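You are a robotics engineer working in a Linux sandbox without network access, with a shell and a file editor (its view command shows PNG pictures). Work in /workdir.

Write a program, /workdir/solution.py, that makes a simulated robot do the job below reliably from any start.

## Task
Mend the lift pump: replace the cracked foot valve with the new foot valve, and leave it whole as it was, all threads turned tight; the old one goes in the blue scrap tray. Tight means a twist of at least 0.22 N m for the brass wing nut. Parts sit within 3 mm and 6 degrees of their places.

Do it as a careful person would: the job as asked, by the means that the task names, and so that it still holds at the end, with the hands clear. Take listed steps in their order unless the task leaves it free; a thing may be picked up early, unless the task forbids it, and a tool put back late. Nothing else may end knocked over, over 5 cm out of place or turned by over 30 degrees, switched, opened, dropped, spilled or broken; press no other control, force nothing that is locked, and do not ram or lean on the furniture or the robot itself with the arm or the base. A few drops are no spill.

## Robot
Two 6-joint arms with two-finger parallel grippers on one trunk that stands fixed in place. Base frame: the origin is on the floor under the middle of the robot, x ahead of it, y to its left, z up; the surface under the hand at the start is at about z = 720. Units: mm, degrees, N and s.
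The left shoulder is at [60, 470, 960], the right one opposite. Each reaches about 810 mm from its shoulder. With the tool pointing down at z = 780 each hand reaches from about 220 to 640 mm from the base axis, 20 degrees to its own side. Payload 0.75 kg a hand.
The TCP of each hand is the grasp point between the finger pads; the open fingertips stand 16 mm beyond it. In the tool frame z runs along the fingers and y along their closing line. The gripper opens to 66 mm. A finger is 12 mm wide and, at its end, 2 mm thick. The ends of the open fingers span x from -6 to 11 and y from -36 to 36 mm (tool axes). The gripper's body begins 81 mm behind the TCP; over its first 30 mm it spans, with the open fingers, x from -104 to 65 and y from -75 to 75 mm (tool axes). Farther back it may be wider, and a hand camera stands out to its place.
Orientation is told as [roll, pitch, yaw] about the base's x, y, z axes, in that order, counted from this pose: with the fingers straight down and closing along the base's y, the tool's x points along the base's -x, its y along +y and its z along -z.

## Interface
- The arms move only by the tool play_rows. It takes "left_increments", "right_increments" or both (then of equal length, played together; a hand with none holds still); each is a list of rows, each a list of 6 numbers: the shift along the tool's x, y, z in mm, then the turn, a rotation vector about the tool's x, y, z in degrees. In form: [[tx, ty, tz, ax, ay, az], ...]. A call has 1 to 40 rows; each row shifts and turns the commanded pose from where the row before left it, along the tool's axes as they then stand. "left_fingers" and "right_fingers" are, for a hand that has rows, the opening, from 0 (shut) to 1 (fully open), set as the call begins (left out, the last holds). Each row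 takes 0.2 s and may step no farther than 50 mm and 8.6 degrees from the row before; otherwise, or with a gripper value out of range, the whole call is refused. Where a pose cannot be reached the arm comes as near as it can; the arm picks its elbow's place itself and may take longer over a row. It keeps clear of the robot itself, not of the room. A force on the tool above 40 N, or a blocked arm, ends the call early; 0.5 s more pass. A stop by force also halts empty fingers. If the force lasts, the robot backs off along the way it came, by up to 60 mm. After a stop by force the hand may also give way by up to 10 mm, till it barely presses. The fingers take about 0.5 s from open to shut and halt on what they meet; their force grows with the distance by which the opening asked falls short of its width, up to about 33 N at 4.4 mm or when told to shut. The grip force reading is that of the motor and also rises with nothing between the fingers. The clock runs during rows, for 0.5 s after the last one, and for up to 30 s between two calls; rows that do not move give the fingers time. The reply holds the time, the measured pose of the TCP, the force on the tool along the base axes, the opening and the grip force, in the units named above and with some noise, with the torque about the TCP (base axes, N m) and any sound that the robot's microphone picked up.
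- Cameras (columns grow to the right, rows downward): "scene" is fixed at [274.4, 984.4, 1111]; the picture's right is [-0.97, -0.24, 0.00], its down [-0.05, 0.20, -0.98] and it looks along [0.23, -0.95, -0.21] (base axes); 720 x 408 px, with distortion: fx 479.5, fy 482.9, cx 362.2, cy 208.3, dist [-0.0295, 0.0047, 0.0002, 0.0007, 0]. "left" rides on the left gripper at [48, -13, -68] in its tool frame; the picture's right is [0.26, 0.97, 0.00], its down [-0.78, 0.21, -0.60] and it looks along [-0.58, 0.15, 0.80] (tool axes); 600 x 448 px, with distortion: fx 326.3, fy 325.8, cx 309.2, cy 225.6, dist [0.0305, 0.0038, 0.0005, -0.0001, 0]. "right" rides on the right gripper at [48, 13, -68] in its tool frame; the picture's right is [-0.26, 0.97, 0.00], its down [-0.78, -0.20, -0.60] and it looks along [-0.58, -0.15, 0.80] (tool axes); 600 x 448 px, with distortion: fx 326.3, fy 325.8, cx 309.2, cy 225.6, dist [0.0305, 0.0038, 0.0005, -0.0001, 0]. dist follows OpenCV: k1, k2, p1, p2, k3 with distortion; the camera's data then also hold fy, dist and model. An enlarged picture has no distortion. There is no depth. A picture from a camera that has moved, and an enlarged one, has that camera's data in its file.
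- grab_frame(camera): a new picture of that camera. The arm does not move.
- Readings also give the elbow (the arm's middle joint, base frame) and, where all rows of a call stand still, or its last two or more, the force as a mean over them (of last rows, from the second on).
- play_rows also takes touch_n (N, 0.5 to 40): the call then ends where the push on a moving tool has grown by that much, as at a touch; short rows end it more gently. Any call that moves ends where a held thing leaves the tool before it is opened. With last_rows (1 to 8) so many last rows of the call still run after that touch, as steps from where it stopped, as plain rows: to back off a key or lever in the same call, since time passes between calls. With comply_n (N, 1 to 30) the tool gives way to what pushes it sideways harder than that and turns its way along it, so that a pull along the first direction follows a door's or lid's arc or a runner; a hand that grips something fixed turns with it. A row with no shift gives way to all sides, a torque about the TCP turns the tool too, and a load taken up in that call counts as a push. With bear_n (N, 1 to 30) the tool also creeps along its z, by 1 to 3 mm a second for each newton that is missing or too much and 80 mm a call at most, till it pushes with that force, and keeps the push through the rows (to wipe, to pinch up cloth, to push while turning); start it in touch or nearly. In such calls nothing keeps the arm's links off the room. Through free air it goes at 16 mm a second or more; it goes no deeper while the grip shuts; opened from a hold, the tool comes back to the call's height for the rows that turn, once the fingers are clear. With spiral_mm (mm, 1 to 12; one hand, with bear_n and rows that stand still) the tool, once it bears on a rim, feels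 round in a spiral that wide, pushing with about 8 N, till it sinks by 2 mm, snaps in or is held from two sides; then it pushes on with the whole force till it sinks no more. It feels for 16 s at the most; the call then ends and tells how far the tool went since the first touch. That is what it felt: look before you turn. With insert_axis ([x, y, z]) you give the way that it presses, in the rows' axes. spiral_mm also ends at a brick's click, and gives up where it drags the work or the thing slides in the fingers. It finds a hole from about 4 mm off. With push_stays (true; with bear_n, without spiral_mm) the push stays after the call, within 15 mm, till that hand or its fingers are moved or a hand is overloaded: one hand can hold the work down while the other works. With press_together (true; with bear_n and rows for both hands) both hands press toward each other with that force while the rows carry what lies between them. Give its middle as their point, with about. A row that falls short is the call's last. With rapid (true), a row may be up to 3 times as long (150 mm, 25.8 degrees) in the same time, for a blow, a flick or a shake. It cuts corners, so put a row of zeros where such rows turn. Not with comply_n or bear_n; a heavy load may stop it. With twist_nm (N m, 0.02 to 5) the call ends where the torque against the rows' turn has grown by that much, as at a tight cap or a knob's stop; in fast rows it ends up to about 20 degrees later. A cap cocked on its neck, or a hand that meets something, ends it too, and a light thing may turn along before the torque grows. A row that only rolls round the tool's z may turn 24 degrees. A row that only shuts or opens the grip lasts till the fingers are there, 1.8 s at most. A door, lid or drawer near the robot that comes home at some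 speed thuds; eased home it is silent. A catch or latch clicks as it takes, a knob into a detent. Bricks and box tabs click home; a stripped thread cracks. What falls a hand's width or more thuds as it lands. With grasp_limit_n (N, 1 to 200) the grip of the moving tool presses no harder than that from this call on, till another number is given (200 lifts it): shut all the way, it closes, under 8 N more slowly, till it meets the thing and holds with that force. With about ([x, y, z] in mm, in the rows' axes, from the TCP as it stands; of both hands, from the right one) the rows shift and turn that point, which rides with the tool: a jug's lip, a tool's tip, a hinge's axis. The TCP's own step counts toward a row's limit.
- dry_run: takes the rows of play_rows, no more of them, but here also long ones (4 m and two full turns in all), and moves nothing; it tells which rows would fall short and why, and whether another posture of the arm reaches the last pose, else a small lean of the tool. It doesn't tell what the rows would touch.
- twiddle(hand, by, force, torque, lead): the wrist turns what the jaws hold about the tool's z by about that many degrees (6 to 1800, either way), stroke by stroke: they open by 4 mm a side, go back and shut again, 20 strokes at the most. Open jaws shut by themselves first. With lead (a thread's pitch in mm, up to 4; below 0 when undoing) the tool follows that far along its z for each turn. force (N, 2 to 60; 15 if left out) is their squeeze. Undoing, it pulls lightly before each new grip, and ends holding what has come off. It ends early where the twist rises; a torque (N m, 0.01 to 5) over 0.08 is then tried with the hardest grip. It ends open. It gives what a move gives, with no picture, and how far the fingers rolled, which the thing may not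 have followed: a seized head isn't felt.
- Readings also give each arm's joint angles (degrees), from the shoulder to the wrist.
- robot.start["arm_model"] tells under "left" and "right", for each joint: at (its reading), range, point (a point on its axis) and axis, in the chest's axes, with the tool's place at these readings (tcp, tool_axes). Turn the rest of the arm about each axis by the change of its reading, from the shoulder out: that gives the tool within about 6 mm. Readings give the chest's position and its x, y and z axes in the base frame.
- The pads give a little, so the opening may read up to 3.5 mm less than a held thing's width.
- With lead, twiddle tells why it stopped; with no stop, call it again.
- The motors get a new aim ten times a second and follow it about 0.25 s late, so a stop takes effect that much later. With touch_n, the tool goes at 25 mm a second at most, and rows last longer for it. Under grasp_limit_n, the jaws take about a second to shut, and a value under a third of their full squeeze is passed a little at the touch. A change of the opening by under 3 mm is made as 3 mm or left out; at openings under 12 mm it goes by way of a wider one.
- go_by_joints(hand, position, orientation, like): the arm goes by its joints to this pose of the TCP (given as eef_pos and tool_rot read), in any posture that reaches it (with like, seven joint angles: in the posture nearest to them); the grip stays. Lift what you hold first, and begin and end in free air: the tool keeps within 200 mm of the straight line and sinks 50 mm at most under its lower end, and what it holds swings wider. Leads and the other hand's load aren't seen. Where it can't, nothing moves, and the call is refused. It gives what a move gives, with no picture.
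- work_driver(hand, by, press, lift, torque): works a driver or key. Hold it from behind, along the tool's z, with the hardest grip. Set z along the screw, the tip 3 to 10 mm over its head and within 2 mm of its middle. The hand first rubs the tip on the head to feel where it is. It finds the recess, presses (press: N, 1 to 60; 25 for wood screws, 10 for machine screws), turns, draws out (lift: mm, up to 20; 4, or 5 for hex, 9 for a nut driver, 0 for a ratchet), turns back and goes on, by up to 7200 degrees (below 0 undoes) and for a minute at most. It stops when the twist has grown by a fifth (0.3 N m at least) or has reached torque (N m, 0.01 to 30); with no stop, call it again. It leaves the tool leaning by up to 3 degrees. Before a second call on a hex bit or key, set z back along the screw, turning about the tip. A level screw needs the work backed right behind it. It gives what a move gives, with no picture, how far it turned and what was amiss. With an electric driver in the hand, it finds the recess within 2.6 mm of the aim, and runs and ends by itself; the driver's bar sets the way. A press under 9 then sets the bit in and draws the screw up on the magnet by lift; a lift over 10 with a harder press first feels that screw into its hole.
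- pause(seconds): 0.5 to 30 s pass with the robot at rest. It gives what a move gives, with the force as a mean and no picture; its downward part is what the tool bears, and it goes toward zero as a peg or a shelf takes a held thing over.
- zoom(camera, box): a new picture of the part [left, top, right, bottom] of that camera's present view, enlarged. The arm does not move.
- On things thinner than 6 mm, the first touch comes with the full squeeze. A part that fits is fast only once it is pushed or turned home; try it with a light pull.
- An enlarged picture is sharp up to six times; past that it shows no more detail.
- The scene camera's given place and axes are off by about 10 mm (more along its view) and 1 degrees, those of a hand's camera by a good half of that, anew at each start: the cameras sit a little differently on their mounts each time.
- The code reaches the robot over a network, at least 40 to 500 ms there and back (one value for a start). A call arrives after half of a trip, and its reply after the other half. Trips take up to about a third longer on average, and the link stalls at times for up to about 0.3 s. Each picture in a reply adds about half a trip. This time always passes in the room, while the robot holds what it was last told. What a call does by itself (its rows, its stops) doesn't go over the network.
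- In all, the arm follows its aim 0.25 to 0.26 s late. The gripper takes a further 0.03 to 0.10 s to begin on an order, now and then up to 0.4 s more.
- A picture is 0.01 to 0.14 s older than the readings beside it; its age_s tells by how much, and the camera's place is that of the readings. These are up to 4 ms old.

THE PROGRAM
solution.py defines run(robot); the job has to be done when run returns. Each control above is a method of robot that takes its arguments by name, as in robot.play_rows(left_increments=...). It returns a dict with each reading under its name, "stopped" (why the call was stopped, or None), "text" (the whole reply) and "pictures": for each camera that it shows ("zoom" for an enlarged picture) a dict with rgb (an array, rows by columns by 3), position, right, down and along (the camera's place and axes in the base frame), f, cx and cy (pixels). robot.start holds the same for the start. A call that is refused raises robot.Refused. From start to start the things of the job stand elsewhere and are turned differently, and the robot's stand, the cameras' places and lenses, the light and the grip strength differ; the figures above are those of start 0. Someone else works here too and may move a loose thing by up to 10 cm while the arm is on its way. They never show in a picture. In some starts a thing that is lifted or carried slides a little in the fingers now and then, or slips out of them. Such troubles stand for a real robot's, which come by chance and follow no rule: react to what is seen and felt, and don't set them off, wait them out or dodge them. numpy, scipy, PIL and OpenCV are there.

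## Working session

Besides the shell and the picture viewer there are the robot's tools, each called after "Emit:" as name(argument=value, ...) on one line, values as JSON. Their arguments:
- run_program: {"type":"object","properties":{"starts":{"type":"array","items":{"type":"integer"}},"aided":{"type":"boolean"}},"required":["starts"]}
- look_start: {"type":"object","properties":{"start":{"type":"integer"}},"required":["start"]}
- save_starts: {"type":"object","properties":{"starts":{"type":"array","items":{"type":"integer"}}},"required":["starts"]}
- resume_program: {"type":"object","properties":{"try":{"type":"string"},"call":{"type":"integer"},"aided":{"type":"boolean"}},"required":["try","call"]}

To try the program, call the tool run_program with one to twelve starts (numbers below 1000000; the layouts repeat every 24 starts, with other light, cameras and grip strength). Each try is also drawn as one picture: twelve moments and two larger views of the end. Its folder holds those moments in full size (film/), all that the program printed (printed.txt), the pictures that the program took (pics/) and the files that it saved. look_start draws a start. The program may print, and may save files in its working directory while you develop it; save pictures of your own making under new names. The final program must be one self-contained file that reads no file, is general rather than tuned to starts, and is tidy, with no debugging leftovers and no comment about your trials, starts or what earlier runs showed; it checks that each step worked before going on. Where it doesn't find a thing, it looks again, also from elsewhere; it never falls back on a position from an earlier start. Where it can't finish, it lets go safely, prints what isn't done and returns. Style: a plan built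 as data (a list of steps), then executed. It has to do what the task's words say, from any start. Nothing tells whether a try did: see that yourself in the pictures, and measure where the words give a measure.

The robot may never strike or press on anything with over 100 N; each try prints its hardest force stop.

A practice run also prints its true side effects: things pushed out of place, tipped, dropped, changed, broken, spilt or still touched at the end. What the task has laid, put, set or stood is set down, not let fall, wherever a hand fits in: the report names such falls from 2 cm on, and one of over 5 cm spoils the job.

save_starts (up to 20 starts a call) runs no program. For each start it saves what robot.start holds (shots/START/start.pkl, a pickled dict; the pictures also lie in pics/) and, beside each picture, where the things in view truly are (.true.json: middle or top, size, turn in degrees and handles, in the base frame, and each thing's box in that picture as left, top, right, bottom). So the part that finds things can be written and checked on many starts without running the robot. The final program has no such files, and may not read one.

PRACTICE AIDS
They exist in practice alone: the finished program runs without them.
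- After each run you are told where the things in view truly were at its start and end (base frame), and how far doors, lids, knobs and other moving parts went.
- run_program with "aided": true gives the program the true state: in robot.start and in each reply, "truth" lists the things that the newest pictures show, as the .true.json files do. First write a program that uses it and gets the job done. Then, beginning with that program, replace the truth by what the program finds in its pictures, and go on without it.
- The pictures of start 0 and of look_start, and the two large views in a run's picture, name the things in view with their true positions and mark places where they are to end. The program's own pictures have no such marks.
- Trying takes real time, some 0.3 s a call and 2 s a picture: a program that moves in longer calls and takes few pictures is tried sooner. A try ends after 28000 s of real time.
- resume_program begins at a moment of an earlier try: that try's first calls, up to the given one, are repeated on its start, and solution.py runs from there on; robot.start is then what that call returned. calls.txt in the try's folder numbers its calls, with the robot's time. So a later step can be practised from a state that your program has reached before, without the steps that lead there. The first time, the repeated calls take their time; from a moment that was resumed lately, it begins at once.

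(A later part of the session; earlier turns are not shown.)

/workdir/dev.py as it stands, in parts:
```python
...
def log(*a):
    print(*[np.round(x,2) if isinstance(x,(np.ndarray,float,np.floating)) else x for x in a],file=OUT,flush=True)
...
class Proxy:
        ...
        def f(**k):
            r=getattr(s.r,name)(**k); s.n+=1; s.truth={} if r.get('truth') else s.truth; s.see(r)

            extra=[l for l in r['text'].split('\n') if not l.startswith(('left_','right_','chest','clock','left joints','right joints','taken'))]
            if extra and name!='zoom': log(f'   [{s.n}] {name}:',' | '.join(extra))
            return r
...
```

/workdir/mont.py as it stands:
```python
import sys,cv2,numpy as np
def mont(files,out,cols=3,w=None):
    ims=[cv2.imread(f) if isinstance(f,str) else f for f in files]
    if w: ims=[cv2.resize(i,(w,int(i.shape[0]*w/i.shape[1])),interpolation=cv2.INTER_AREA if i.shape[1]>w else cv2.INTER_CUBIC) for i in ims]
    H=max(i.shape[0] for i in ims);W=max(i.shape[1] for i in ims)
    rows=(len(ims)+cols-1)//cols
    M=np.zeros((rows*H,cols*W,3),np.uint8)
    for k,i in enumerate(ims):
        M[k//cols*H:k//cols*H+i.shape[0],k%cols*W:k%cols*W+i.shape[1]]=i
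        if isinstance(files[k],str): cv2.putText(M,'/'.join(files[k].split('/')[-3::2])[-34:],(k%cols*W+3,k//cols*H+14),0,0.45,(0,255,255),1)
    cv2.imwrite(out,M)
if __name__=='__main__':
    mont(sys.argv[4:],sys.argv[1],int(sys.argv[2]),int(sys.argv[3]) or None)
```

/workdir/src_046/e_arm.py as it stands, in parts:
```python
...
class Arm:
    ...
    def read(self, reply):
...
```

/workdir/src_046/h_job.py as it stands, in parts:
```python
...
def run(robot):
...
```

Emit:
run_program(starts=[81,82,83,84,85,86,87,88,89,90,91,295], aided=true)

```text
start 81: the program ran to its end; ended at 1064 s after 654 calls; force stops 0; side effects: none; picture: runs/047_start81/film.png
truly, at the start (base frame, mm): new foot valve middle [301.0, 359.0, 732.0], turned -111.0 degrees; pump barrel middle [432.0, 330.0, 810.0], turned -90.0 degrees; pump plunger middle [455.0, 330.0, 844.0], turned -90.0 degrees; pump head middle [455.0, 330.0, 872.0], turned -90.0 degrees; brass wing nut middle [455.0, 382.0, 884.0], turned -90.0 degrees; brass wing nut middle [455.0, 278.0, 884.0], turned -90.0 degrees; red pump knob middle [455.0, 330.0, 913.0], turned -90.0 degrees; blue scrap tray top [380.0, 10.0, 724.0], turned -90.0 degrees; pale roller middle [470.0, -497.0, 793.0], turned -90.0 degrees; pale roller middle [470.0, -575.0, 793.0], turned -90.0 degrees; brass bush middle [345.0, -490.0, 731.0], turned -90.0 degrees; brass bush middle [345.0, -558.0, 731.0], turned -90.0 degrees; dark king roller middle [470.0, -653.0, 805.0], turned -90.0 degrees; brass bush middle [275.0, -496.0, 731.0], turned -90.0 degrees; roller holder middle [470.0, -575.0, 734.0], turned -90.0 degrees; brass bush middle [345.0, -626.0, 731.0], turned -90.0 degrees
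truly, at the end (base frame, mm): pump barrel middle [431.0, 331.0, 810.0], turned -91.0 degrees; pump plunger middle [454.0, 331.0, 844.0], turned -91.0 degrees; pump head middle [454.0, 331.0, 872.0], turned -90.0 degrees; brass wing nut middle [455.0, 382.0, 884.0], turned 21.0 degrees; brass wing nut middle [455.0, 278.0, 884.0], turned -3.0 degrees; red pump knob middle [454.0, 331.0, 913.0], turned -86.0 degrees; cracked foot valve middle [384.0, 12.0, 736.0], turned -166.0 degrees; blue scrap tray top [380.0, 10.0, 724.0], turned -90.0 degrees; pale roller middle [470.0, -497.0, 793.0], turned -90.0 degrees; pale roller middle [470.0, -575.0, 793.0], turned -90.0 degrees; brass bush middle [345.0, -490.0, 731.0], turned -90.0 degrees; brass bush middle [345.0, -558.0, 731.0], turned -90.0 degrees; dark king roller middle [470.0, -653.0, 805.0], turned -90.0 degrees; brass bush middle [275.0, -496.0, 731.0], turned -90.0 degrees; roller holder middle [470.0, -575.0, 734.0], turned -90.0 degrees; brass bush middle [275.0, -564.0, 731.0], turned -90.0 degrees
done

start 82: the program ran to its end; ended at 1202 s after 697 calls; force stops 0; side effects: none; picture: runs/047_start82/film.png
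truly, at the start (base frame, mm): new foot valve middle [262.0, 393.0, 732.0], turned 23.0 degrees; pump barrel middle [482.0, 330.0, 810.0], turned -90.0 degrees; pump head middle [505.0, 330.0, 872.0], turned -90.0 degrees; brass wing nut middle [505.0, 382.0, 884.0], turned -90.0 degrees; brass wing nut middle [505.0, 278.0, 884.0], turned -90.0 degrees; red pump knob middle [505.0, 330.0, 913.0], turned -90.0 degrees; blue scrap tray top [430.0, 10.0, 724.0], turned -90.0 degrees; pale roller middle [520.0, -497.0, 793.0], turned -90.0 degrees; brass bush middle [395.0, -490.0, 731.0], turned -90.0 degrees; pale roller middle [520.0, -575.0, 793.0], turned -90.0 degrees; brass bush middle [395.0, -558.0, 731.0], turned -90.0 degrees; brass bush middle [325.0, -564.0, 731.0], turned -90.0 degrees; dark king roller middle [520.0, -653.0, 805.0], turned -90.0 degrees; brass bush middle [395.0, -626.0, 731.0], turned -90.0 degrees; roller holder middle [520.0, -575.0, 734.0], turned -90.0 degrees; brass bush middle [325.0, -632.0, 731.0], turned -90.0 degrees
truly, at the end (base frame, mm): pump barrel middle [482.0, 330.0, 810.0], turned -90.0 degrees; pump plunger middle [506.0, 330.0, 844.0], turned -91.0 degrees; pump head middle [506.0, 330.0, 872.0], turned -90.0 degrees; brass wing nut middle [505.0, 382.0, 884.0], turned 29.0 degrees; brass wing nut middle [505.0, 278.0, 884.0], turned -16.0 degrees; red pump knob middle [505.0, 331.0, 913.0], turned -46.0 degrees; cracked foot valve middle [435.0, 8.0, 736.0], turned -166.0 degrees; blue scrap tray top [430.0, 10.0, 724.0], turned -90.0 degrees; pale roller middle [520.0, -497.0, 793.0], turned -90.0 degrees; brass bush middle [395.0, -490.0, 731.0], turned -90.0 degrees; pale roller middle [520.0, -575.0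, 793.0], turned -90.0 degrees; brass bush middle [395.0, -558.0, 731.0], turned -90.0 degrees; brass bush middle [325.0, -564.0, 731.0], turned -90.0 degrees; dark king roller middle [520.0, -653.0, 805.0], turned -90.0 degrees; brass bush middle [395.0, -626.0, 731.0], turned -90.0 degrees; roller holder middle [520.0, -575.0, 734.0], turned -90.0 degrees
done

start 83: the program ran to its end; ended at 1341 s after 763 calls; force stops 0; side effects: none; picture: runs/047_start83/film.png
truly, at the start (base frame, mm): new foot valve middle [363.0, 324.0, 732.0], turned 148.0 degrees; pump barrel middle [482.0, 330.0, 810.0], turned -90.0 degrees; pump head middle [505.0, 330.0, 872.0], turned -90.0 degrees; brass wing nut middle [505.0, 382.0, 884.0], turned -90.0 degrees; brass wing nut middle [505.0, 278.0, 884.0], turned -90.0 degrees; red pump knob middle [505.0, 330.0, 913.0], turned -90.0 degrees; blue scrap tray top [430.0, 10.0, 724.0], turned -90.0 degrees; pale roller middle [520.0, -497.0, 793.0], turned -90.0 degrees; brass bush middle [395.0, -490.0, 731.0], turned -90.0 degrees; pale roller middle [520.0, -575.0, 793.0], turned -90.0 degrees; brass bush middle [395.0, -558.0, 731.0], turned -90.0 degrees; brass bush middle [325.0, -564.0, 731.0], turned -90.0 degrees; dark king roller middle [520.0, -653.0, 805.0], turned -90.0 degrees; brass bush middle [395.0, -626.0, 731.0], turned -90.0 degrees; roller holder middle [520.0, -575.0, 734.0], turned -90.0 degrees; brass bush middle [325.0, -632.0, 731.0], turned -90.0 degrees
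truly, at the end (base frame, mm): new foot valve middle [504.0, 331.0, 767.0], turned -157.0 degrees; pump barrel middle [482.0, 329.0, 810.0], turned -91.0 degrees; pump plunger middle [505.0, 329.0, 845.0], turned -91.0 degrees; pump head middle [505.0, 329.0, 872.0], turned -90.0 degrees; brass wing nut middle [505.0, 382.0, 884.0], turned 16.0 degrees; brass wing nut middle [505.0, 278.0, 884.0], turned -7.0 degrees; red pump knob middle [505.0, 330.0, 913.0], turned -109.0 degrees; cracked foot valve middle [436.0, 11.0, 736.0], turned -166.0 degrees; blue scrap tray top [430.0, 10.0, 724.0], turned -90.0 degrees; pale roller middle [520.0, -497.0, 793.0], turned -90.0 degrees; brass bush middle [395.0, -490.0, 731.0], turned -90.0 degrees; pale roller middle [520.0, -575.0, 793.0], turned -90.0 degrees; brass bush middle [325.0, -496.0, 731.0], turned -90.0 degrees; brass bush middle [395.0, -558.0, 731.0], turned -90.0 degrees; brass bush middle [325.0, -564.0, 731.0], turned -90.0 degrees; dark king roller middle [520.0, -653.0, 805.0], turned -90.0 degrees
trouble 9 a part slipped out of the fingers
done

start 84: the program ran to its end; ended at 1337 s after 741 calls; force stops 0; side effects: none; picture: runs/047_start84/film.png
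truly, at the start (base frame, mm): new foot valve middle [426.0, 270.0, 732.0], turned -95.0 degrees; pump barrel middle [532.0, 280.0, 810.0], turned -90.0 degrees; pump head middle [555.0, 280.0, 872.0], turned -90.0 degrees; brass wing nut middle [555.0, 332.0, 884.0], turned -90.0 degrees; brass wing nut middle [555.0, 228.0, 884.0], turned -90.0 degrees; red pump knob middle [555.0, 280.0, 913.0], turned -90.0 degrees; blue scrap tray top [480.0, -40.0, 724.0], turned -90.0 degrees; brass bush middle [375.0, -546.0, 731.0], turned -90.0 degrees; brass bush middle [445.0, -540.0, 731.0], turned -90.0 degrees; pale roller middle [570.0, -547.0, 793.0], turned -90.0 degrees; brass bush middle [375.0, -614.0, 731.0], turned -90.0 degrees; brass bush middle [445.0, -608.0, 731.0], turned -90.0 degrees; pale roller middle [570.0, -625.0, 793.0], turned -90.0 degrees; brass bush middle [445.0, -676.0, 731.0], turned -90.0 degrees; brass bush middle [375.0, -682.0, 731.0], turned -90.0 degrees; roller holder middle [570.0, -625.0, 734.0], turned -90.0 degrees
truly, at the end (base frame, mm): pump barrel middle [531.0, 280.0, 810.0], turned -89.0 degrees; pump plunger middle [554.0, 280.0, 844.0], turned -89.0 degrees; pump head middle [555.0, 280.0, 872.0], turned -90.0 degrees; brass wing nut middle [555.0, 332.0, 884.0], turned 28.0 degrees; brass wing nut middle [555.0, 228.0, 884.0], turned -21.0 degrees; red pump knob middle [554.0, 280.0, 913.0], turned -87.0 degrees; cracked foot valve middle [488.0, -30.0, 736.0], turned -105.0 degrees; blue scrap tray top [480.0, -40.0, 724.0], turned -90.0 degrees; brass bush middle [375.0, -546.0, 731.0], turned -90.0 degrees; brass bush middle [445.0, -540.0, 731.0], turned -90.0 degrees; pale roller middle [570.0, -547.0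, 793.0], turned -90.0 degrees; brass bush middle [375.0, -614.0, 731.0], turned -90.0 degrees; brass bush middle [445.0, -608.0, 731.0], turned -90.0 degrees; pale roller middle [570.0, -625.0, 793.0], turned -90.0 degrees; brass bush middle [445.0, -676.0, 731.0], turned -90.0 degrees; brass bush middle [375.0, -682.0, 731.0], turned -90.0 degrees
done

start 85: the program ran to its end; ended at 1146 s after 677 calls; force stops 0; side effects: none; picture: runs/047_start85/film.png
truly, at the start (base frame, mm): new foot valve middle [328.0, 413.0, 732.0], turned 40.0 degrees; pump barrel middle [432.0, 330.0, 810.0], turned -90.0 degrees; pump head middle [455.0, 330.0, 872.0], turned -90.0 degrees; brass wing nut middle [455.0, 382.0, 884.0], turned -90.0 degrees; brass wing nut middle [455.0, 278.0, 884.0], turned -90.0 degrees; red pump knob middle [455.0, 330.0, 913.0], turned -90.0 degrees; blue scrap tray top [380.0, 10.0, 724.0], turned -90.0 degrees; pale roller middle [470.0, -497.0, 793.0], turned -90.0 degrees; pale roller middle [470.0, -575.0, 793.0], turned -90.0 degrees; brass bush middle [345.0, -490.0, 731.0], turned -90.0 degrees; brass bush middle [345.0, -558.0, 731.0], turned -90.0 degrees; dark king roller middle [470.0, -653.0, 805.0], turned -90.0 degrees; brass bush middle [275.0, -496.0, 731.0], turned -90.0 degrees; roller holder middle [470.0, -575.0, 734.0], turned -90.0 degrees; brass bush middle [275.0, -564.0, 731.0], turned -90.0 degrees; brass bush middle [345.0, -626.0, 731.0], turned -90.0 degrees
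truly, at the end (base frame, mm): pump barrel middle [431.0, 330.0, 810.0], turned -91.0 degrees; pump plunger middle [454.0, 330.0, 844.0], turned -91.0 degrees; pump head middle [455.0, 330.0, 872.0], turned -90.0 degrees; brass wing nut middle [455.0, 382.0, 884.0], turned 28.0 degrees; brass wing nut middle [455.0, 278.0, 884.0], turned -1.0 degrees; red pump knob middle [454.0, 330.0, 913.0], turned -87.0 degrees; cracked foot valve middle [385.0, 7.0, 736.0], turned -166.0 degrees; blue scrap tray top [380.0, 10.0, 724.0], turned -90.0 degrees; pale roller middle [470.0, -497.0, 793.0], turned -90.0 degrees; pale roller middle [470.0, -575.0, 793.0], turned -90.0 degrees; brass bush middle [345.0, -490.0, 731.0], turned -90.0 degrees; brass bush middle [345.0, -558.0, 731.0], turned -90.0 degrees; dark king roller middle [470.0, -653.0, 805.0], turned -90.0 degrees; brass bush middle [275.0, -496.0, 731.0], turned -90.0 degrees; roller holder middle [470.0, -575.0, 734.0], turned -90.0 degrees; brass bush middle [275.0, -564.0, 731.0], turned -90.0 degrees
done

start 86: the program ran to its end; ended at 1409 s after 734 calls; force stops 0; side effects: none; picture: runs/047_start86/film.png
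truly, at the start (base frame, mm): new foot valve middle [335.0, 260.0, 732.0], turned 5.0 degrees; pump barrel middle [432.0, 280.0, 810.0], turned -90.0 degrees; pump head middle [455.0, 280.0, 872.0], turned -90.0 degrees; brass wing nut middle [455.0, 332.0, 884.0], turned -90.0 degrees; brass wing nut middle [455.0, 228.0, 884.0], turned -90.0 degrees; red pump knob middle [455.0, 280.0, 913.0], turned -90.0 degrees; blue scrap tray top [380.0, -40.0, 724.0], turned -90.0 degrees; pale roller middle [470.0, -547.0, 793.0], turned -90.0 degrees; pale roller middle [470.0, -625.0, 793.0], turned -90.0 degrees; brass bush middle [345.0, -540.0, 731.0], turned -90.0 degrees; brass bush middle [275.0, -546.0, 731.0], turned -90.0 degrees; brass bush middle [345.0, -608.0, 731.0], turned -90.0 degrees; roller holder middle [470.0, -625.0, 734.0], turned -90.0 degrees; dark king roller middle [470.0, -703.0, 805.0], turned -90.0 degrees; brass bush middle [275.0, -614.0, 731.0], turned -90.0 degrees; brass bush middle [345.0, -676.0, 731.0], turned -90.0 degrees
truly, at the end (base frame, mm): pump barrel middle [432.0, 280.0, 810.0], turned -91.0 degrees; pump plunger middle [455.0, 280.0, 845.0], turned -91.0 degrees; pump head middle [455.0, 280.0, 872.0], turned -90.0 degrees; brass wing nut middle [455.0, 332.0, 885.0], turned 75.0 degrees; brass wing nut middle [455.0, 228.0, 884.0], turned -51.0 degrees; red pump knob middle [455.0, 281.0, 913.0], turned -90.0 degrees; cracked foot valve middle [380.0, -26.0, 736.0], turned 179.0 degrees; blue scrap tray top [380.0, -40.0, 724.0], turned -90.0 degrees; pale roller middle [470.0, -547.0, 793.0], turned -90.0 degrees; pale roller middle [470.0, -625.0, 793.0], turned -90.0 degrees; brass bush middle [345.0, -540.0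, 731.0], turned -90.0 degrees; brass bush middle [275.0, -546.0, 731.0], turned -90.0 degrees; brass bush middle [345.0, -608.0, 731.0], turned -90.0 degrees; roller holder middle [470.0, -625.0, 734.0], turned -90.0 degrees; dark king roller middle [470.0, -703.0, 805.0], turned -90.0 degrees; brass bush middle [275.0, -614.0, 731.0], turned -90.0 degrees
done

start 87: the program ran to its end; ended at 1426 s after 765 calls; force stops 0; side effects: none; picture: runs/047_start87/film.png
truly, at the start (base frame, mm): new foot valve middle [353.0, 268.0, 732.0], turned 154.0 degrees; pump barrel middle [532.0, 280.0, 810.0], turned -90.0 degrees; pump head middle [555.0, 280.0, 872.0], turned -90.0 degrees; brass wing nut middle [555.0, 332.0, 884.0], turned -90.0 degrees; brass wing nut middle [555.0, 228.0, 884.0], turned -90.0 degrees; red pump knob middle [555.0, 280.0, 913.0], turned -90.0 degrees; blue scrap tray top [480.0, -40.0, 724.0], turned -90.0 degrees; brass bush middle [375.0, -546.0, 731.0], turned -90.0 degrees; brass bush middle [445.0, -540.0, 731.0], turned -90.0 degrees; pale roller middle [570.0, -547.0, 793.0], turned -90.0 degrees; brass bush middle [375.0, -614.0, 731.0], turned -90.0 degrees; brass bush middle [445.0, -608.0, 731.0], turned -90.0 degrees; pale roller middle [570.0, -625.0, 793.0], turned -90.0 degrees; brass bush middle [445.0, -676.0, 731.0], turned -90.0 degrees; brass bush middle [375.0, -682.0, 731.0], turned -90.0 degrees; roller holder middle [570.0, -625.0, 734.0], turned -90.0 degrees
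truly, at the end (base frame, mm): pump barrel middle [531.0, 281.0, 810.0], turned -91.0 degrees; pump plunger middle [554.0, 281.0, 844.0], turned -91.0 degrees; pump head middle [554.0, 280.0, 872.0], turned -90.0 degrees; brass wing nut middle [555.0, 332.0, 884.0], turned 16.0 degrees; brass wing nut middle [555.0, 228.0, 884.0], turned 98.0 degrees; red pump knob middle [554.0, 281.0, 913.0], turned -101.0 degrees; cracked foot valve middle [485.0, -29.0, 736.0], turned -104.0 degrees; blue scrap tray top [480.0, -40.0, 724.0], turned -90.0 degrees; brass bush middle [375.0, -546.0, 731.0], turned -90.0 degrees; brass bush middle [445.0, -540.0, 731.0], turned -90.0 degrees; pale roller middle [570.0, -547.0, 793.0], turned -90.0 degrees; brass bush middle [375.0, -614.0, 731.0], turned -90.0 degrees; brass bush middle [445.0, -608.0, 731.0], turned -90.0 degrees; pale roller middle [570.0, -625.0, 793.0], turned -90.0 degrees; leaflet middle [743.0, 327.0, 853.0], turned -76.0 degrees; brass bush middle [445.0, -676.0, 731.0], turned -90.0 degrees
trouble 13 a part slipped out of the fingers
done

start 88: the program ran to its end; ended at 1203 s after 657 calls; force stops 0; side effects: none; picture: runs/047_start88/film.png
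truly, at the start (base frame, mm): new foot valve middle [351.0, 443.0, 732.0], turned 23.0 degrees; pump barrel middle [432.0, 280.0, 810.0], turned -90.0 degrees; pump plunger middle [455.0, 280.0, 844.0], turned -90.0 degrees; pump head middle [455.0, 280.0, 872.0], turned -90.0 degrees; brass wing nut middle [455.0, 332.0, 884.0], turned -90.0 degrees; brass wing nut middle [455.0, 228.0, 884.0], turned -90.0 degrees; red pump knob middle [455.0, 280.0, 913.0], turned -90.0 degrees; blue scrap tray top [380.0, -40.0, 724.0], turned -90.0 degrees; pale roller middle [470.0, -547.0, 793.0], turned -90.0 degrees; pale roller middle [470.0, -625.0, 793.0], turned -90.0 degrees; brass bush middle [345.0, -540.0, 731.0], turned -90.0 degrees; brass bush middle [275.0, -546.0, 731.0], turned -90.0 degrees; brass bush middle [345.0, -608.0, 731.0], turned -90.0 degrees; roller holder middle [470.0, -625.0, 734.0], turned -90.0 degrees; dark king roller middle [470.0, -703.0, 805.0], turned -90.0 degrees; brass bush middle [275.0, -614.0, 731.0], turned -90.0 degrees
truly, at the end (base frame, mm): pump barrel middle [431.0, 279.0, 810.0], turned -90.0 degrees; pump plunger middle [455.0, 279.0, 845.0], turned -90.0 degrees; pump head middle [455.0, 280.0, 872.0], turned -90.0 degrees; brass wing nut middle [455.0, 332.0, 884.0], turned 21.0 degrees; brass wing nut middle [455.0, 228.0, 884.0], turned -80.0 degrees; red pump knob middle [455.0, 279.0, 913.0], turned -93.0 degrees; cracked foot valve middle [378.0, -25.0, 736.0], turned 179.0 degrees; blue scrap tray top [380.0, -40.0, 724.0], turned -90.0 degrees; pale roller middle [470.0, -547.0, 793.0], turned -90.0 degrees; pale roller middle [470.0, -625.0, 793.0], turned -90.0 degrees; brass bush middle [345.0, -540.0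, 731.0], turned -90.0 degrees; brass bush middle [275.0, -546.0, 731.0], turned -90.0 degrees; brass bush middle [345.0, -608.0, 731.0], turned -90.0 degrees; roller holder middle [470.0, -625.0, 734.0], turned -90.0 degrees; dark king roller middle [470.0, -703.0, 805.0], turned -90.0 degrees; brass bush middle [275.0, -614.0, 731.0], turned -90.0 degrees
done

start 89: the program ran to its end; ended at 1442 s after 824 calls; force stops 0; side effects: none; picture: runs/047_start89/film.png
truly, at the start (base frame, mm): new foot valve middle [399.0, 271.0, 732.0], turned -156.0 degrees; pump barrel middle [532.0, 280.0, 810.0], turned -90.0 degrees; pump head middle [555.0, 280.0, 872.0], turned -90.0 degrees; brass wing nut middle [555.0, 332.0, 884.0], turned -90.0 degrees; brass wing nut middle [555.0, 228.0, 884.0], turned -90.0 degrees; red pump knob middle [555.0, 280.0, 913.0], turned -90.0 degrees; blue scrap tray top [480.0, -40.0, 724.0], turned -90.0 degrees; blue scrap tray middle [480.0, -40.0, 734.0], turned -90.0 degrees
truly, at the end (base frame, mm): pump barrel middle [532.0, 281.0, 810.0], turned -90.0 degrees; pump plunger middle [555.0, 281.0, 844.0], turned -89.0 degrees; pump head middle [555.0, 281.0, 872.0], turned -90.0 degrees; brass wing nut middle [555.0, 332.0, 884.0], turned 37.0 degrees; brass wing nut middle [555.0, 228.0, 884.0], turned -121.0 degrees; red pump knob middle [555.0, 281.0, 913.0], turned -91.0 degrees; cracked foot valve middle [487.0, -24.0, 736.0], turned -104.0 degrees; blue scrap tray top [480.0, -40.0, 724.0], turned -90.0 degrees; brass bush middle [375.0, -546.0, 731.0], turned -90.0 degrees; brass bush middle [445.0, -540.0, 731.0], turned -90.0 degrees; pale roller middle [570.0, -547.0, 793.0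], turned -90.0 degrees; brass bush middle [375.0, -614.0, 731.0], turned -90.0 degrees; brass bush middle [445.0, -608.0, 731.0], turned -90.0 degrees; pale roller middle [570.0, -625.0, 793.0], turned -90.0 degrees; brass bush middle [375.0, -682.0, 731.0], turned -90.0 degrees; brass bush middle [445.0, -676.0, 731.0], turned -90.0 degrees
done

start 90: the program ran to its end; ended at 1216 s after 712 calls; force stops 0; side effects: none; picture: runs/047_start90/film.png
truly, at the start (base frame, mm): new foot valve middle [433.0, 305.0, 732.0], turned -167.0 degrees; pump barrel middle [532.0, 280.0, 810.0], turned -90.0 degrees; pump plunger middle [555.0, 280.0, 844.0], turned -90.0 degrees; pump head middle [555.0, 280.0, 872.0], turned -90.0 degrees; brass wing nut middle [555.0, 332.0, 884.0], turned -90.0 degrees; brass wing nut middle [555.0, 228.0, 884.0], turned -90.0 degrees; red pump knob middle [555.0, 280.0, 913.0], turned -90.0 degrees; blue scrap tray top [480.0, -40.0, 724.0], turned -90.0 degrees; brass bush middle [375.0, -546.0, 731.0], turned -90.0 degrees; brass bush middle [445.0, -540.0, 731.0], turned -90.0 degrees; pale roller middle [570.0, -547.0, 793.0], turned -90.0 degrees; brass bush middle [375.0, -614.0, 731.0], turned -90.0 degrees; brass bush middle [445.0, -608.0, 731.0], turned -90.0 degrees; pale roller middle [570.0, -625.0, 793.0], turned -90.0 degrees; brass bush middle [445.0, -676.0, 731.0], turned -90.0 degrees; brass bush middle [375.0, -682.0, 731.0], turned -90.0 degrees
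truly, at the end (base frame, mm): new foot valve middle [554.0, 281.0, 767.0], turned -170.0 degrees; pump barrel middle [531.0, 281.0, 810.0], turned -90.0 degrees; pump plunger middle [555.0, 281.0, 844.0], turned -90.0 degrees; pump head middle [555.0, 281.0, 872.0], turned -90.0 degrees; brass wing nut middle [555.0, 332.0, 884.0], turned 19.0 degrees; brass wing nut middle [555.0, 228.0, 884.0], turned -81.0 degrees; red pump knob middle [556.0, 281.0, 913.0], turned -94.0 degrees; cracked foot valve middle [485.0, -31.0, 736.0], turned -105.0 degrees; blue scrap tray top [480.0, -40.0, 724.0], turned -90.0 degrees; brass bush middle [375.0, -546.0, 731.0], turned -90.0 degrees; brass bush middle [445.0, -540.0, 731.0], turned -90.0 degrees; pale roller middle [570.0, -547.0, 793.0], turned -90.0 degrees; brass bush middle [375.0, -614.0, 731.0], turned -90.0 degrees; brass bush middle [445.0, -608.0, 731.0], turned -90.0 degrees; pale roller middle [570.0, -625.0, 793.0], turned -90.0 degrees; brass bush middle [445.0, -676.0, 731.0], turned -90.0 degrees
trouble 6 a part slipped out of the fingers
done

start 91: the program ran to its end; ended at 1105 s after 636 calls; force stops 0; side effects: none; picture: runs/047_start91/film.png
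truly, at the start (base frame, mm): new foot valve middle [303.0, 319.0, 732.0], turned -178.0 degrees; pump barrel middle [432.0, 330.0, 810.0], turned -90.0 degrees; pump head middle [455.0, 330.0, 872.0], turned -90.0 degrees; brass wing nut middle [455.0, 382.0, 884.0], turned -90.0 degrees; brass wing nut middle [455.0, 278.0, 884.0], turned -90.0 degrees; red pump knob middle [455.0, 330.0, 913.0], turned -90.0 degrees; blue scrap tray top [380.0, 10.0, 724.0], turned -90.0 degrees; pale roller middle [470.0, -497.0, 793.0], turned -90.0 degrees; pale roller middle [470.0, -575.0, 793.0], turned -90.0 degrees; brass bush middle [345.0, -490.0, 731.0], turned -90.0 degrees; brass bush middle [345.0, -558.0, 731.0], turned -90.0 degrees; dark king roller middle [470.0, -653.0, 805.0], turned -90.0 degrees; brass bush middle [275.0, -496.0, 731.0], turned -90.0 degrees; roller holder middle [470.0, -575.0, 734.0], turned -90.0 degrees; brass bush middle [275.0, -564.0, 731.0], turned -90.0 degrees; brass bush middle [345.0, -626.0, 731.0], turned -90.0 degrees
truly, at the end (base frame, mm): pump barrel middle [433.0, 330.0, 810.0], turned -91.0 degrees; pump plunger middle [456.0, 330.0, 844.0], turned -90.0 degrees; pump head middle [456.0, 330.0, 872.0], turned -90.0 degrees; brass wing nut middle [455.0, 382.0, 884.0], turned 34.0 degrees; brass wing nut middle [455.0, 278.0, 884.0], turned -16.0 degrees; red pump knob middle [456.0, 330.0, 913.0], turned -88.0 degrees; cracked foot valve middle [384.0, 14.0, 736.0], turned -165.0 degrees; blue scrap tray top [380.0, 10.0, 724.0], turned -90.0 degrees; pale roller middle [470.0, -497.0, 793.0], turned -90.0 degrees; pale roller middle [470.0, -575.0, 793.0], turned -90.0 degrees; brass bush middle [345.0, -490.0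, 731.0], turned -90.0 degrees; brass bush middle [345.0, -558.0, 731.0], turned -90.0 degrees; dark king roller middle [470.0, -653.0, 805.0], turned -90.0 degrees; brass bush middle [275.0, -496.0, 731.0], turned -90.0 degrees; roller holder middle [470.0, -575.0, 734.0], turned -90.0 degrees; brass bush middle [275.0, -564.0, 731.0], turned -90.0 degrees
done

start 295: the program ran to its end; ended at 1998 s after 1054 calls; force stops 0; side effects: none; picture: runs/047_start295/film.png
truly, at the start (base frame, mm): new foot valve middle [416.0, -46.0, 732.0], turned 129.0 degrees; pump barrel middle [539.0, -143.0, 810.0], turned -135.0 degrees; pump plunger middle [555.0, -159.0, 844.0], turned -135.0 degrees; pump head middle [555.0, -159.0, 872.0], turned -135.0 degrees; brass wing nut middle [592.0, -122.0, 884.0], turned -135.0 degrees; brass wing nut middle [518.0, -196.0, 884.0], turned -135.0 degrees; red pump knob middle [555.0, -159.0, 913.0], turned -135.0 degrees; blue scrap tray middle [276.0, -332.0, 734.0], turned -135.0 degrees
truly, at the end (base frame, mm): new foot valve middle [554.0, -159.0, 767.0], turned 89.0 degrees; pump barrel middle [540.0, -144.0, 810.0], turned -135.0 degrees; pump plunger middle [555.0, -160.0, 845.0], turned -135.0 degrees; pump head middle [555.0, -160.0, 872.0], turned -135.0 degrees; brass wing nut middle [592.0, -122.0, 885.0], turned 100.0 degrees; brass wing nut middle [518.0, -196.0, 884.0], turned 180.0 degrees; red pump knob middle [555.0, -160.0, 913.0], turned 168.0 degrees; cracked foot valve middle [294.0, -315.0, 736.0], turned -120.0 degrees; blue scrap tray top [276.0, -332.0, 724.0], turned -135.0 degrees; blue scrap tray middle [276.0, -332.0, 734.0], turned -135.0 degrees; leaflet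 middle [793.0, -250.0, 853.0], turned -136.0 degrees
done
```

View /workdir/runs/047_start82/film.png

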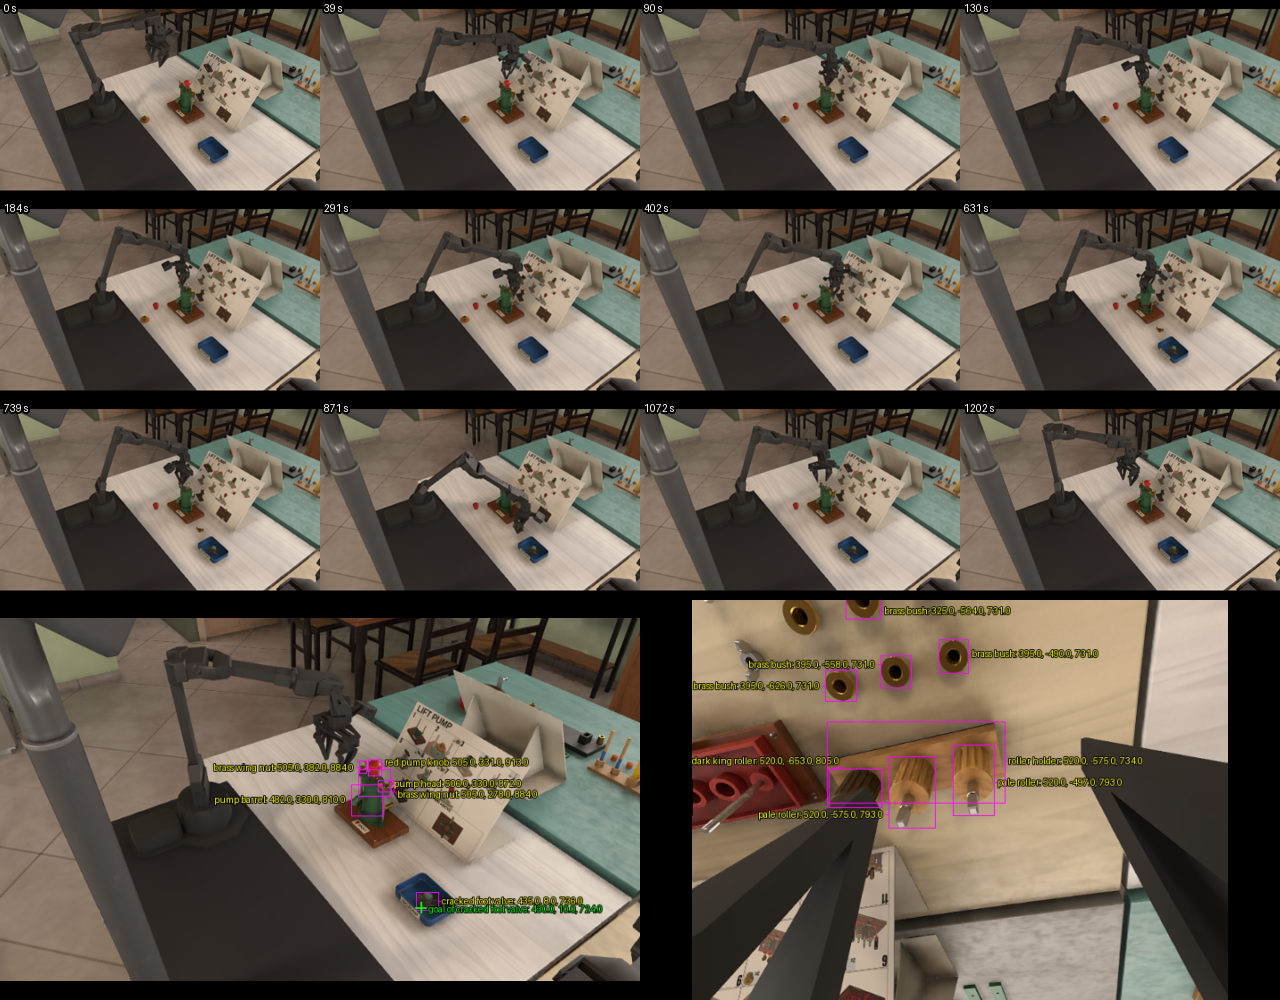

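```bash
cd /workdir; ls runs/047_start82 | grep -v "pkl\|jpg" | head; ls runs/047_start82/pics | sed -n '1,40p' | tr '\n' ' '; ls runs/047_start82/f*knob* runs/047_start82/f*valve*
```

```text
calls.txt
film
film.png
log.txt
pics
printed.txt
solution.py
000_left.json 000_left.png 000_right.json 000_right.png 000_scene.json 000_scene.png 002_left.json 002_left.png 004_left.json 004_left.png 008_left.json 008_left.png 012_left.json 012_left.png 014_left.json 014_left.png 017_left.json 017_left.png 019_left.json 019_left.png 022_left.json 022_left.png 024_left.json 024_left.png 027_left.json 027_left.png 031_left.json 031_left.png 041_left.json 041_left.png 044_left.json 044_left.png 051_left.json 051_left.png 054_left.json 054_left.png 056_left.json 056_left.png 072_left.json 072_left.png runs/047_start82/f0013_newvalve.jpg
runs/047_start82/f0021_knob.jpg
runs/047_start82/f0024_knob.jpg
runs/047_start82/f0032_knob.jpg
runs/047_start82/f0034_knob.jpg
runs/047_start82/f0040_knob.jpg
runs/047_start82/f0292_oldvalve.jpg
runs/047_start82/f0294_oldvalve.jpg
runs/047_start82/f0301_oldvalve.jpg
runs/047_start82/f0306_oldvalve.jpg
runs/047_start82/f0312_oldvalve.jpg
runs/047_start82/f0315_newvalve.jpg
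runs/047_start82/f0317_newvalve.jpg
runs/047_start82/f0324_newvalve.jpg
runs/047_start82/f0326_newvalve.jpg
runs/047_start82/f0332_newvalve.jpg
runs/047_start82/f0334_newvalve.jpg
runs/047_start82/f0336_newvalve.jpg
runs/047_start82/f0344_newvalve.jpg
runs/047_start82/f0346_newvalve.jpg
runs/047_start82/f0348_newvalve.jpg
runs/047_start82/f0351_newvalve.jpg
runs/047_start82/f0355_newvalve.jpg
runs/047_start82/f0656_knob.jpg
runs/047_start82/f0659_knob.jpg
runs/047_start82/f0665_knob.jpg
runs/047_start82/f0667_knob.jpg
runs/047_start82/f0670_knob.jpg
runs/047_start82/f0672_knob.jpg
runs/047_start82/f0675_knob.jpg
runs/047_start82/f0687_knob.jpg
runs/047_start82/f0691_oldvalve.jpg
```

```bash
cd /workdir && ls runs/047_start82/pics/*left.png | sed -n '1,200p' | grep -E "/(02[24]|29[0-9]|32[0-9]|65[0-9]|66[0-9]|69[0-9])_" | tr '\n' ' '; python - <<'EOF'
import glob,subprocess
P='runs/047_start82/pics/'
fs=sorted(glob.glob(P+'*left.png'))
def near(n): return min(fs,key=lambda f:abs(int(f[len(P):].split('_')[0])-n))
subprocess.run(['python','mont.py','v/round.png','3','520']+[near(n) for n in (24,294,326,355,659,697)])
EOF
```

```text
runs/047_start82/pics/022_left.png runs/047_start82/pics/024_left.png runs/047_start82/pics/295_left.png runs/047_start82/pics/321_left.png runs/047_start82/pics/324_left.png runs/047_start82/pics/650_left.png runs/047_start82/pics/657_left.png runs/047_start82/pics/663_left.png runs/047_start82/pics/695_left.png runs/047_start82/pics/697_left.png 
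```

View /workdir/v/round.png

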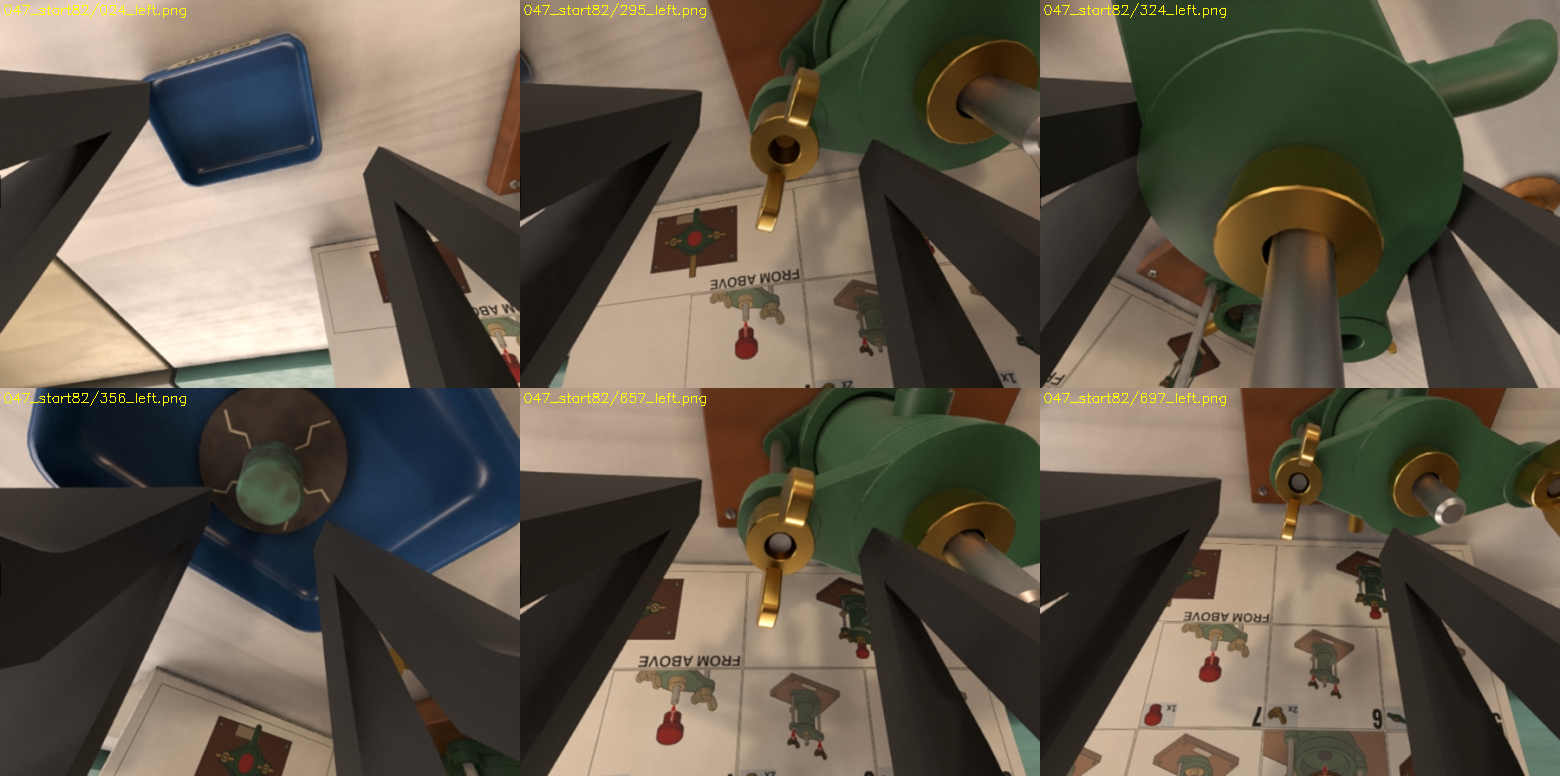

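```bash
cd /workdir && cat > w4.py <<'EOF'
import re,sys,glob,ast,collections
for d in sorted(sum((glob.glob(f'runs/{p}_*') for p in sys.argv[1:]),[])):
    miss=collections.Counter();low=collections.defaultdict(list);step=None;cpu=0;fmax=0
    for l in open(d+'/log.txt'):
        if l.startswith('====='): step=int(l.split()[1])
        m=re.search(r'LOOK (\S+) (\[.*?\]) cam .*? (\{.*\}) ([\d.]+)s',l)
        if m:
            seen=ast.literal_eval(m[2]);c=ast.literal_eval(m[3]);n=list(c)[0];cpu+=float(m[4])
            if n not in seen: miss[(step,n,m[1].split('<')[0])]+=1
            else: low[n.split()[-1] if 'nut' in n else n].append(c[n][1]/(c[n][0]+5))
        m=re.search(r' F \[\s*(-?\d+)\s+(-?\d+)\s+(-?\d+)',l)
        if m and step not in(3,4,18): 
            f=sum(int(x)**2 for x in m.groups())**.5
            if f>(fmax and fmax[0]): fmax=(round(f),step)
    print(d[5:],f'cpu {cpu:.0f}',fmax,dict(miss),{k:round(sorted(v)[len(v)//4],2) for k,v in low.items() if sorted(v)[len(v)//4]<.6})
EOF
python w4.py 046 047; cat src/[a-h]_*.py > /tmp/f.py; python - <<'EOF'
import ast,re
s=open('/tmp/f.py').read();t=ast.parse(s)
names=set()
for n in ast.walk(t):
    if isinstance(n,(ast.FunctionDef,ast.ClassDef)): names.add(n.name)
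    if isinstance(n,ast.Name) and isinstance(n.ctx,ast.Store): names.add(n.id)
    if isinstance(n,ast.Attribute) and isinstance(n.ctx,ast.Store): names.add(n.attr)
    if isinstance(n,ast.arg): names.add(n.arg)
print([n for n in names if len(re.findall(r'\b'+n+r'\b',s))<2])
for f in ast.walk(t):
    if isinstance(f,ast.FunctionDef):
        st={n.id for n in ast.walk(f) if isinstance(n,ast.Name) and isinstance(n.ctx,ast.Store)}|{a.arg for a in f.args.args}
        ld={n.id for n in ast.walk(f) if isinstance(n,ast.Name) and isinstance(n.ctx,ast.Load)}
        if st-ld-{'_','self'}: print(f.name,st-ld)
print(max(map(len,s.split('\n'))),sum(len(l)>125 for l in s.split('\n')),sum(len(l)>120 for l in s.split('\n')))
EOF
```

```text
046_start271 cpu 105 (35, 5) {(5, 'left nut', 'check_hold'): 1, (20, 'barrel', 'inspect'): 1} {}
046_start67 cpu 96 (19, 11) {(2, 'tray', 'spot'): 1} {'tray': 0.6}
046_start69 cpu 167 (30, 5) {(5, 'left nut', 'check_hold'): 1, (5, 'left nut', 'spot'): 2} {'tray': 0.53}
046_start70 cpu 93 (26, 6) {(8, 'tray', 'spot'): 1} {'tray': 0.5}
046_start72 cpu 119 (22, 14) {(11, 'left nut', 'spot'): 2} {'tray': 0.5}
046_start73 cpu 106 (20, 8) {(11, 'left nut', 'spot'): 1, (20, 'barrel', 'inspect'): 1} {'tray': 0.58}
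046_start74 cpu 94 (32, 6) {(19, 'tray', 'spot'): 1, (20, 'barrel', 'inspect'): 1} {'head': 0.57, 'tray': 0.58}
046_start75 cpu 98 (21, 19) {(19, 'tray', 'spot'): 3} {'tray': 0.57}
046_start76 cpu 105 (32, 6) {(2, 'tray', 'spot'): 1, (11, 'left nut', 'spot'): 1} {}
046_start77 cpu 81 (23, 7) {} {}
046_start78 cpu 97 (20, 13) {} {}
046_start80 cpu 97 (31, 6) {} {}
047_start295 cpu 97 (31, 12) {(20, 'barrel', 'inspect'): 1} {}
047_start81 cpu 97 (20, 7) {} {}
047_start82 cpu 115 (22, 9) {(2, 'tray', 'spot'): 1} {'barrel': 0.54, 'old valve': 0.57}
047_start83 cpu 111 (20, 7) {} {}
047_start84 cpu 96 (25, 6) {} {}
047_start85 cpu 112 (18, 13) {} {'tray': 0.6}
047_start86 cpu 112 (22, 13) {} {'tray': 0.58}
047_start87 cpu 98 (29, 6) {(2, 'tray', 'spot'): 1} {}
047_start88 cpu 98 (23, 7) {(19, 'tray', 'spot'): 1} {'tray': 0.56}
047_start89 cpu 99 (35, 6) {(20, 'barrel', 'inspect'): 1} {'tray': 0.52}
047_start90 cpu 120 (32, 6) {} {'tray': 0.51}
047_start91 cpu 107 (23, 7) {} {'tray': 0.6}
[]
128 5 16
```

```bash
cd /workdir && grep -h "LOOK.*{'tray'" runs/04[67]_*/log.txt | sed -E "s/.*LOOK (\S+) (\[[^]]*\]).*\{(.*)\}.*/\1 \2 \3/" | awk '{print}' | grep -v "\['tray'" ; for d in 046_start75 046_start70 046_start67 047_start87; do grep "LOOK.*{'tray'" runs/$d/log.txt | sed -E "s/cam.*\{/{/" | sed "s/^/$d /"; done; ls runs/046_start75/f*tray* runs/046_start70/f*tray* runs/046_start67/f*tray* runs/047_start87/f*tray*
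```

```text
spot<find<dev_run<run ['base'] 'tray': (114, 47), 'base': (125, 113)
spot<find<scrap_old_valve<dev_run ['base'] 'tray': (117, 53), 'base': (42, 42)
spot<find<check_tray<dev_run ['base'] 'tray': (127, 54), 'base': (70, 67)
spot<find<check_tray<dev_run ['base'] 'tray': (131, 58), 'base': (37, 37)
spot<find<check_tray<dev_run ['base'] 'tray': (127, 40), 'base': (38, 38)
spot<find<check_tray<dev_run ['base'] 'tray': (79, 17), 'base': (38, 38)
spot<find<dev_run<run ['base'] 'tray': (102, 34), 'base': (124, 117)
spot<find<dev_run<run ['base'] 'tray': (115, 50), 'base': (68, 62)
spot<find<dev_run<run ['base'] 'tray': (81, 32), 'base': (119, 110)
spot<find<check_tray<dev_run ['base'] 'tray': (115, 51), 'base': (37, 37)
046_start75 [17] LOOK spot<find<dev_run<run ['tray', 'base'] {'tray': (122, 62), 'base': (59, 58)} 0.3s
046_start75 [324] LOOK spot<find<scrap_old_valve<dev_run ['tray', 'base'] {'tray': (117, 74), 'base': (28, 28)} 0.5s
046_start75 [339] LOOK spot<sight<locate<scrap_old_valve ['tray', 'base'] {'tray': (108, 93), 'base': (51, 45)} 0.1s
046_start75 [681] LOOK spot<find<check_tray<dev_run ['base'] {'tray': (131, 58), 'base': (37, 37)} 0.4s
046_start75 [681] LOOK spot<find<check_tray<dev_run ['base'] {'tray': (127, 40), 'base': (38, 38)} 0.5s
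046_start75 [681] LOOK spot<find<check_tray<dev_run ['base'] {'tray': (79, 17), 'base': (38, 38)} 0.5s
046_start75 [683] LOOK spot<find<check_tray<dev_run ['tray', 'base'] {'tray': (118, 70), 'base': (90, 90)} 0.5s
046_start70 [17] LOOK spot<find<dev_run<run ['tray', 'base'] {'tray': (93, 50), 'base': (110, 105)} 0.4s
046_start70 [350] LOOK spot<find<scrap_old_valve<dev_run ['base'] {'tray': (117, 53), 'base': (42, 42)} 0.4s
046_start70 [352] LOOK spot<find<scrap_old_valve<dev_run ['tray', 'base'] {'tray': (86, 45), 'base': (125, 121)} 0.4s
046_start70 [373] LOOK spot<sight<locate<scrap_old_valve ['tray'] {'tray': (83, 82), 'base': (0, 0)} 0.2s
046_start70 [738] LOOK spot<find<check_tray<dev_run ['tray', 'base'] {'tray': (126, 65), 'base': (44, 44)} 0.3s
046_start67 [18] LOOK spot<find<dev_run<run ['base'] {'tray': (114, 47), 'base': (125, 113)} 0.4s
046_start67 [20] LOOK spot<find<dev_run<run ['tray', 'base'] {'tray': (155, 94), 'base': (55, 55)} 0.3s
046_start67 [288] LOOK spot<find<scrap_old_valve<dev_run ['tray', 'base'] {'tray': (136, 84), 'base': (50, 50)} 0.5s
046_start67 [299] LOOK spot<sight<locate<scrap_old_valve ['tray', 'base'] {'tray': (106, 103), 'base': (53, 52)} 0.1s
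046_start67 [642] LOOK spot<find<check_tray<dev_run ['tray'] {'tray': (156, 137), 'base': (0, 0)} 0.1s
047_start87 [17] LOOK spot<find<dev_run<run ['base'] {'tray': (81, 32), 'base': (119, 110)} 0.4s
047_start87 [19] LOOK spot<find<dev_run<run ['tray', 'base'] {'tray': (96, 65), 'base': (82, 78)} 0.3s
047_start87 [309] LOOK spot<find<scrap_old_valve<dev_run ['tray', 'base'] {'tray': (107, 59), 'base': (61, 52)} 0.4s
047_start87 [321] LOOK spot<sight<locate<scrap_old_valve ['tray'] {'tray': (80, 76), 'base': (0, 0)} 1.3s
047_start87 [757] LOOK spot<find<check_tray<dev_run ['tray', 'base'] {'tray': (111, 73), 'base': (45, 45)} 0.3s
runs/046_start67/f0018_tray.jpg
runs/046_start67/f0020_tray.jpg
runs/046_start67/f0288_tray.jpg
runs/046_start67/f0299_tray.jpg
runs/046_start67/f0642_tray.jpg
runs/046_start70/f0017_tray.jpg
runs/046_start70/f0350_tray.jpg
runs/046_start70/f0352_tray.jpg
runs/046_start70/f0373_tray.jpg
runs/046_start70/f0738_tray.jpg
runs/046_start75/f0017_tray.jpg
runs/046_start75/f0324_tray.jpg
runs/046_start75/f0339_tray.jpg
runs/046_start75/f0681_tray.jpg
runs/046_start75/f0683_tray.jpg
runs/047_start87/f0017_tray.jpg
runs/047_start87/f0019_tray.jpg
runs/047_start87/f0309_tray.jpg
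runs/047_start87/f0321_tray.jpg
runs/047_start87/f0757_tray.jpg
```

```bash
cd /workdir && python mont.py v/tray.png 3 600 runs/046_start67/f0018_tray.jpg runs/046_start67/f0642_tray.jpg runs/046_start70/f0350_tray.jpg runs/046_start75/f0681_tray.jpg runs/047_start87/f0017_tray.jpg runs/047_start87/f0309_tray.jpg
```

```text
(no output)
```

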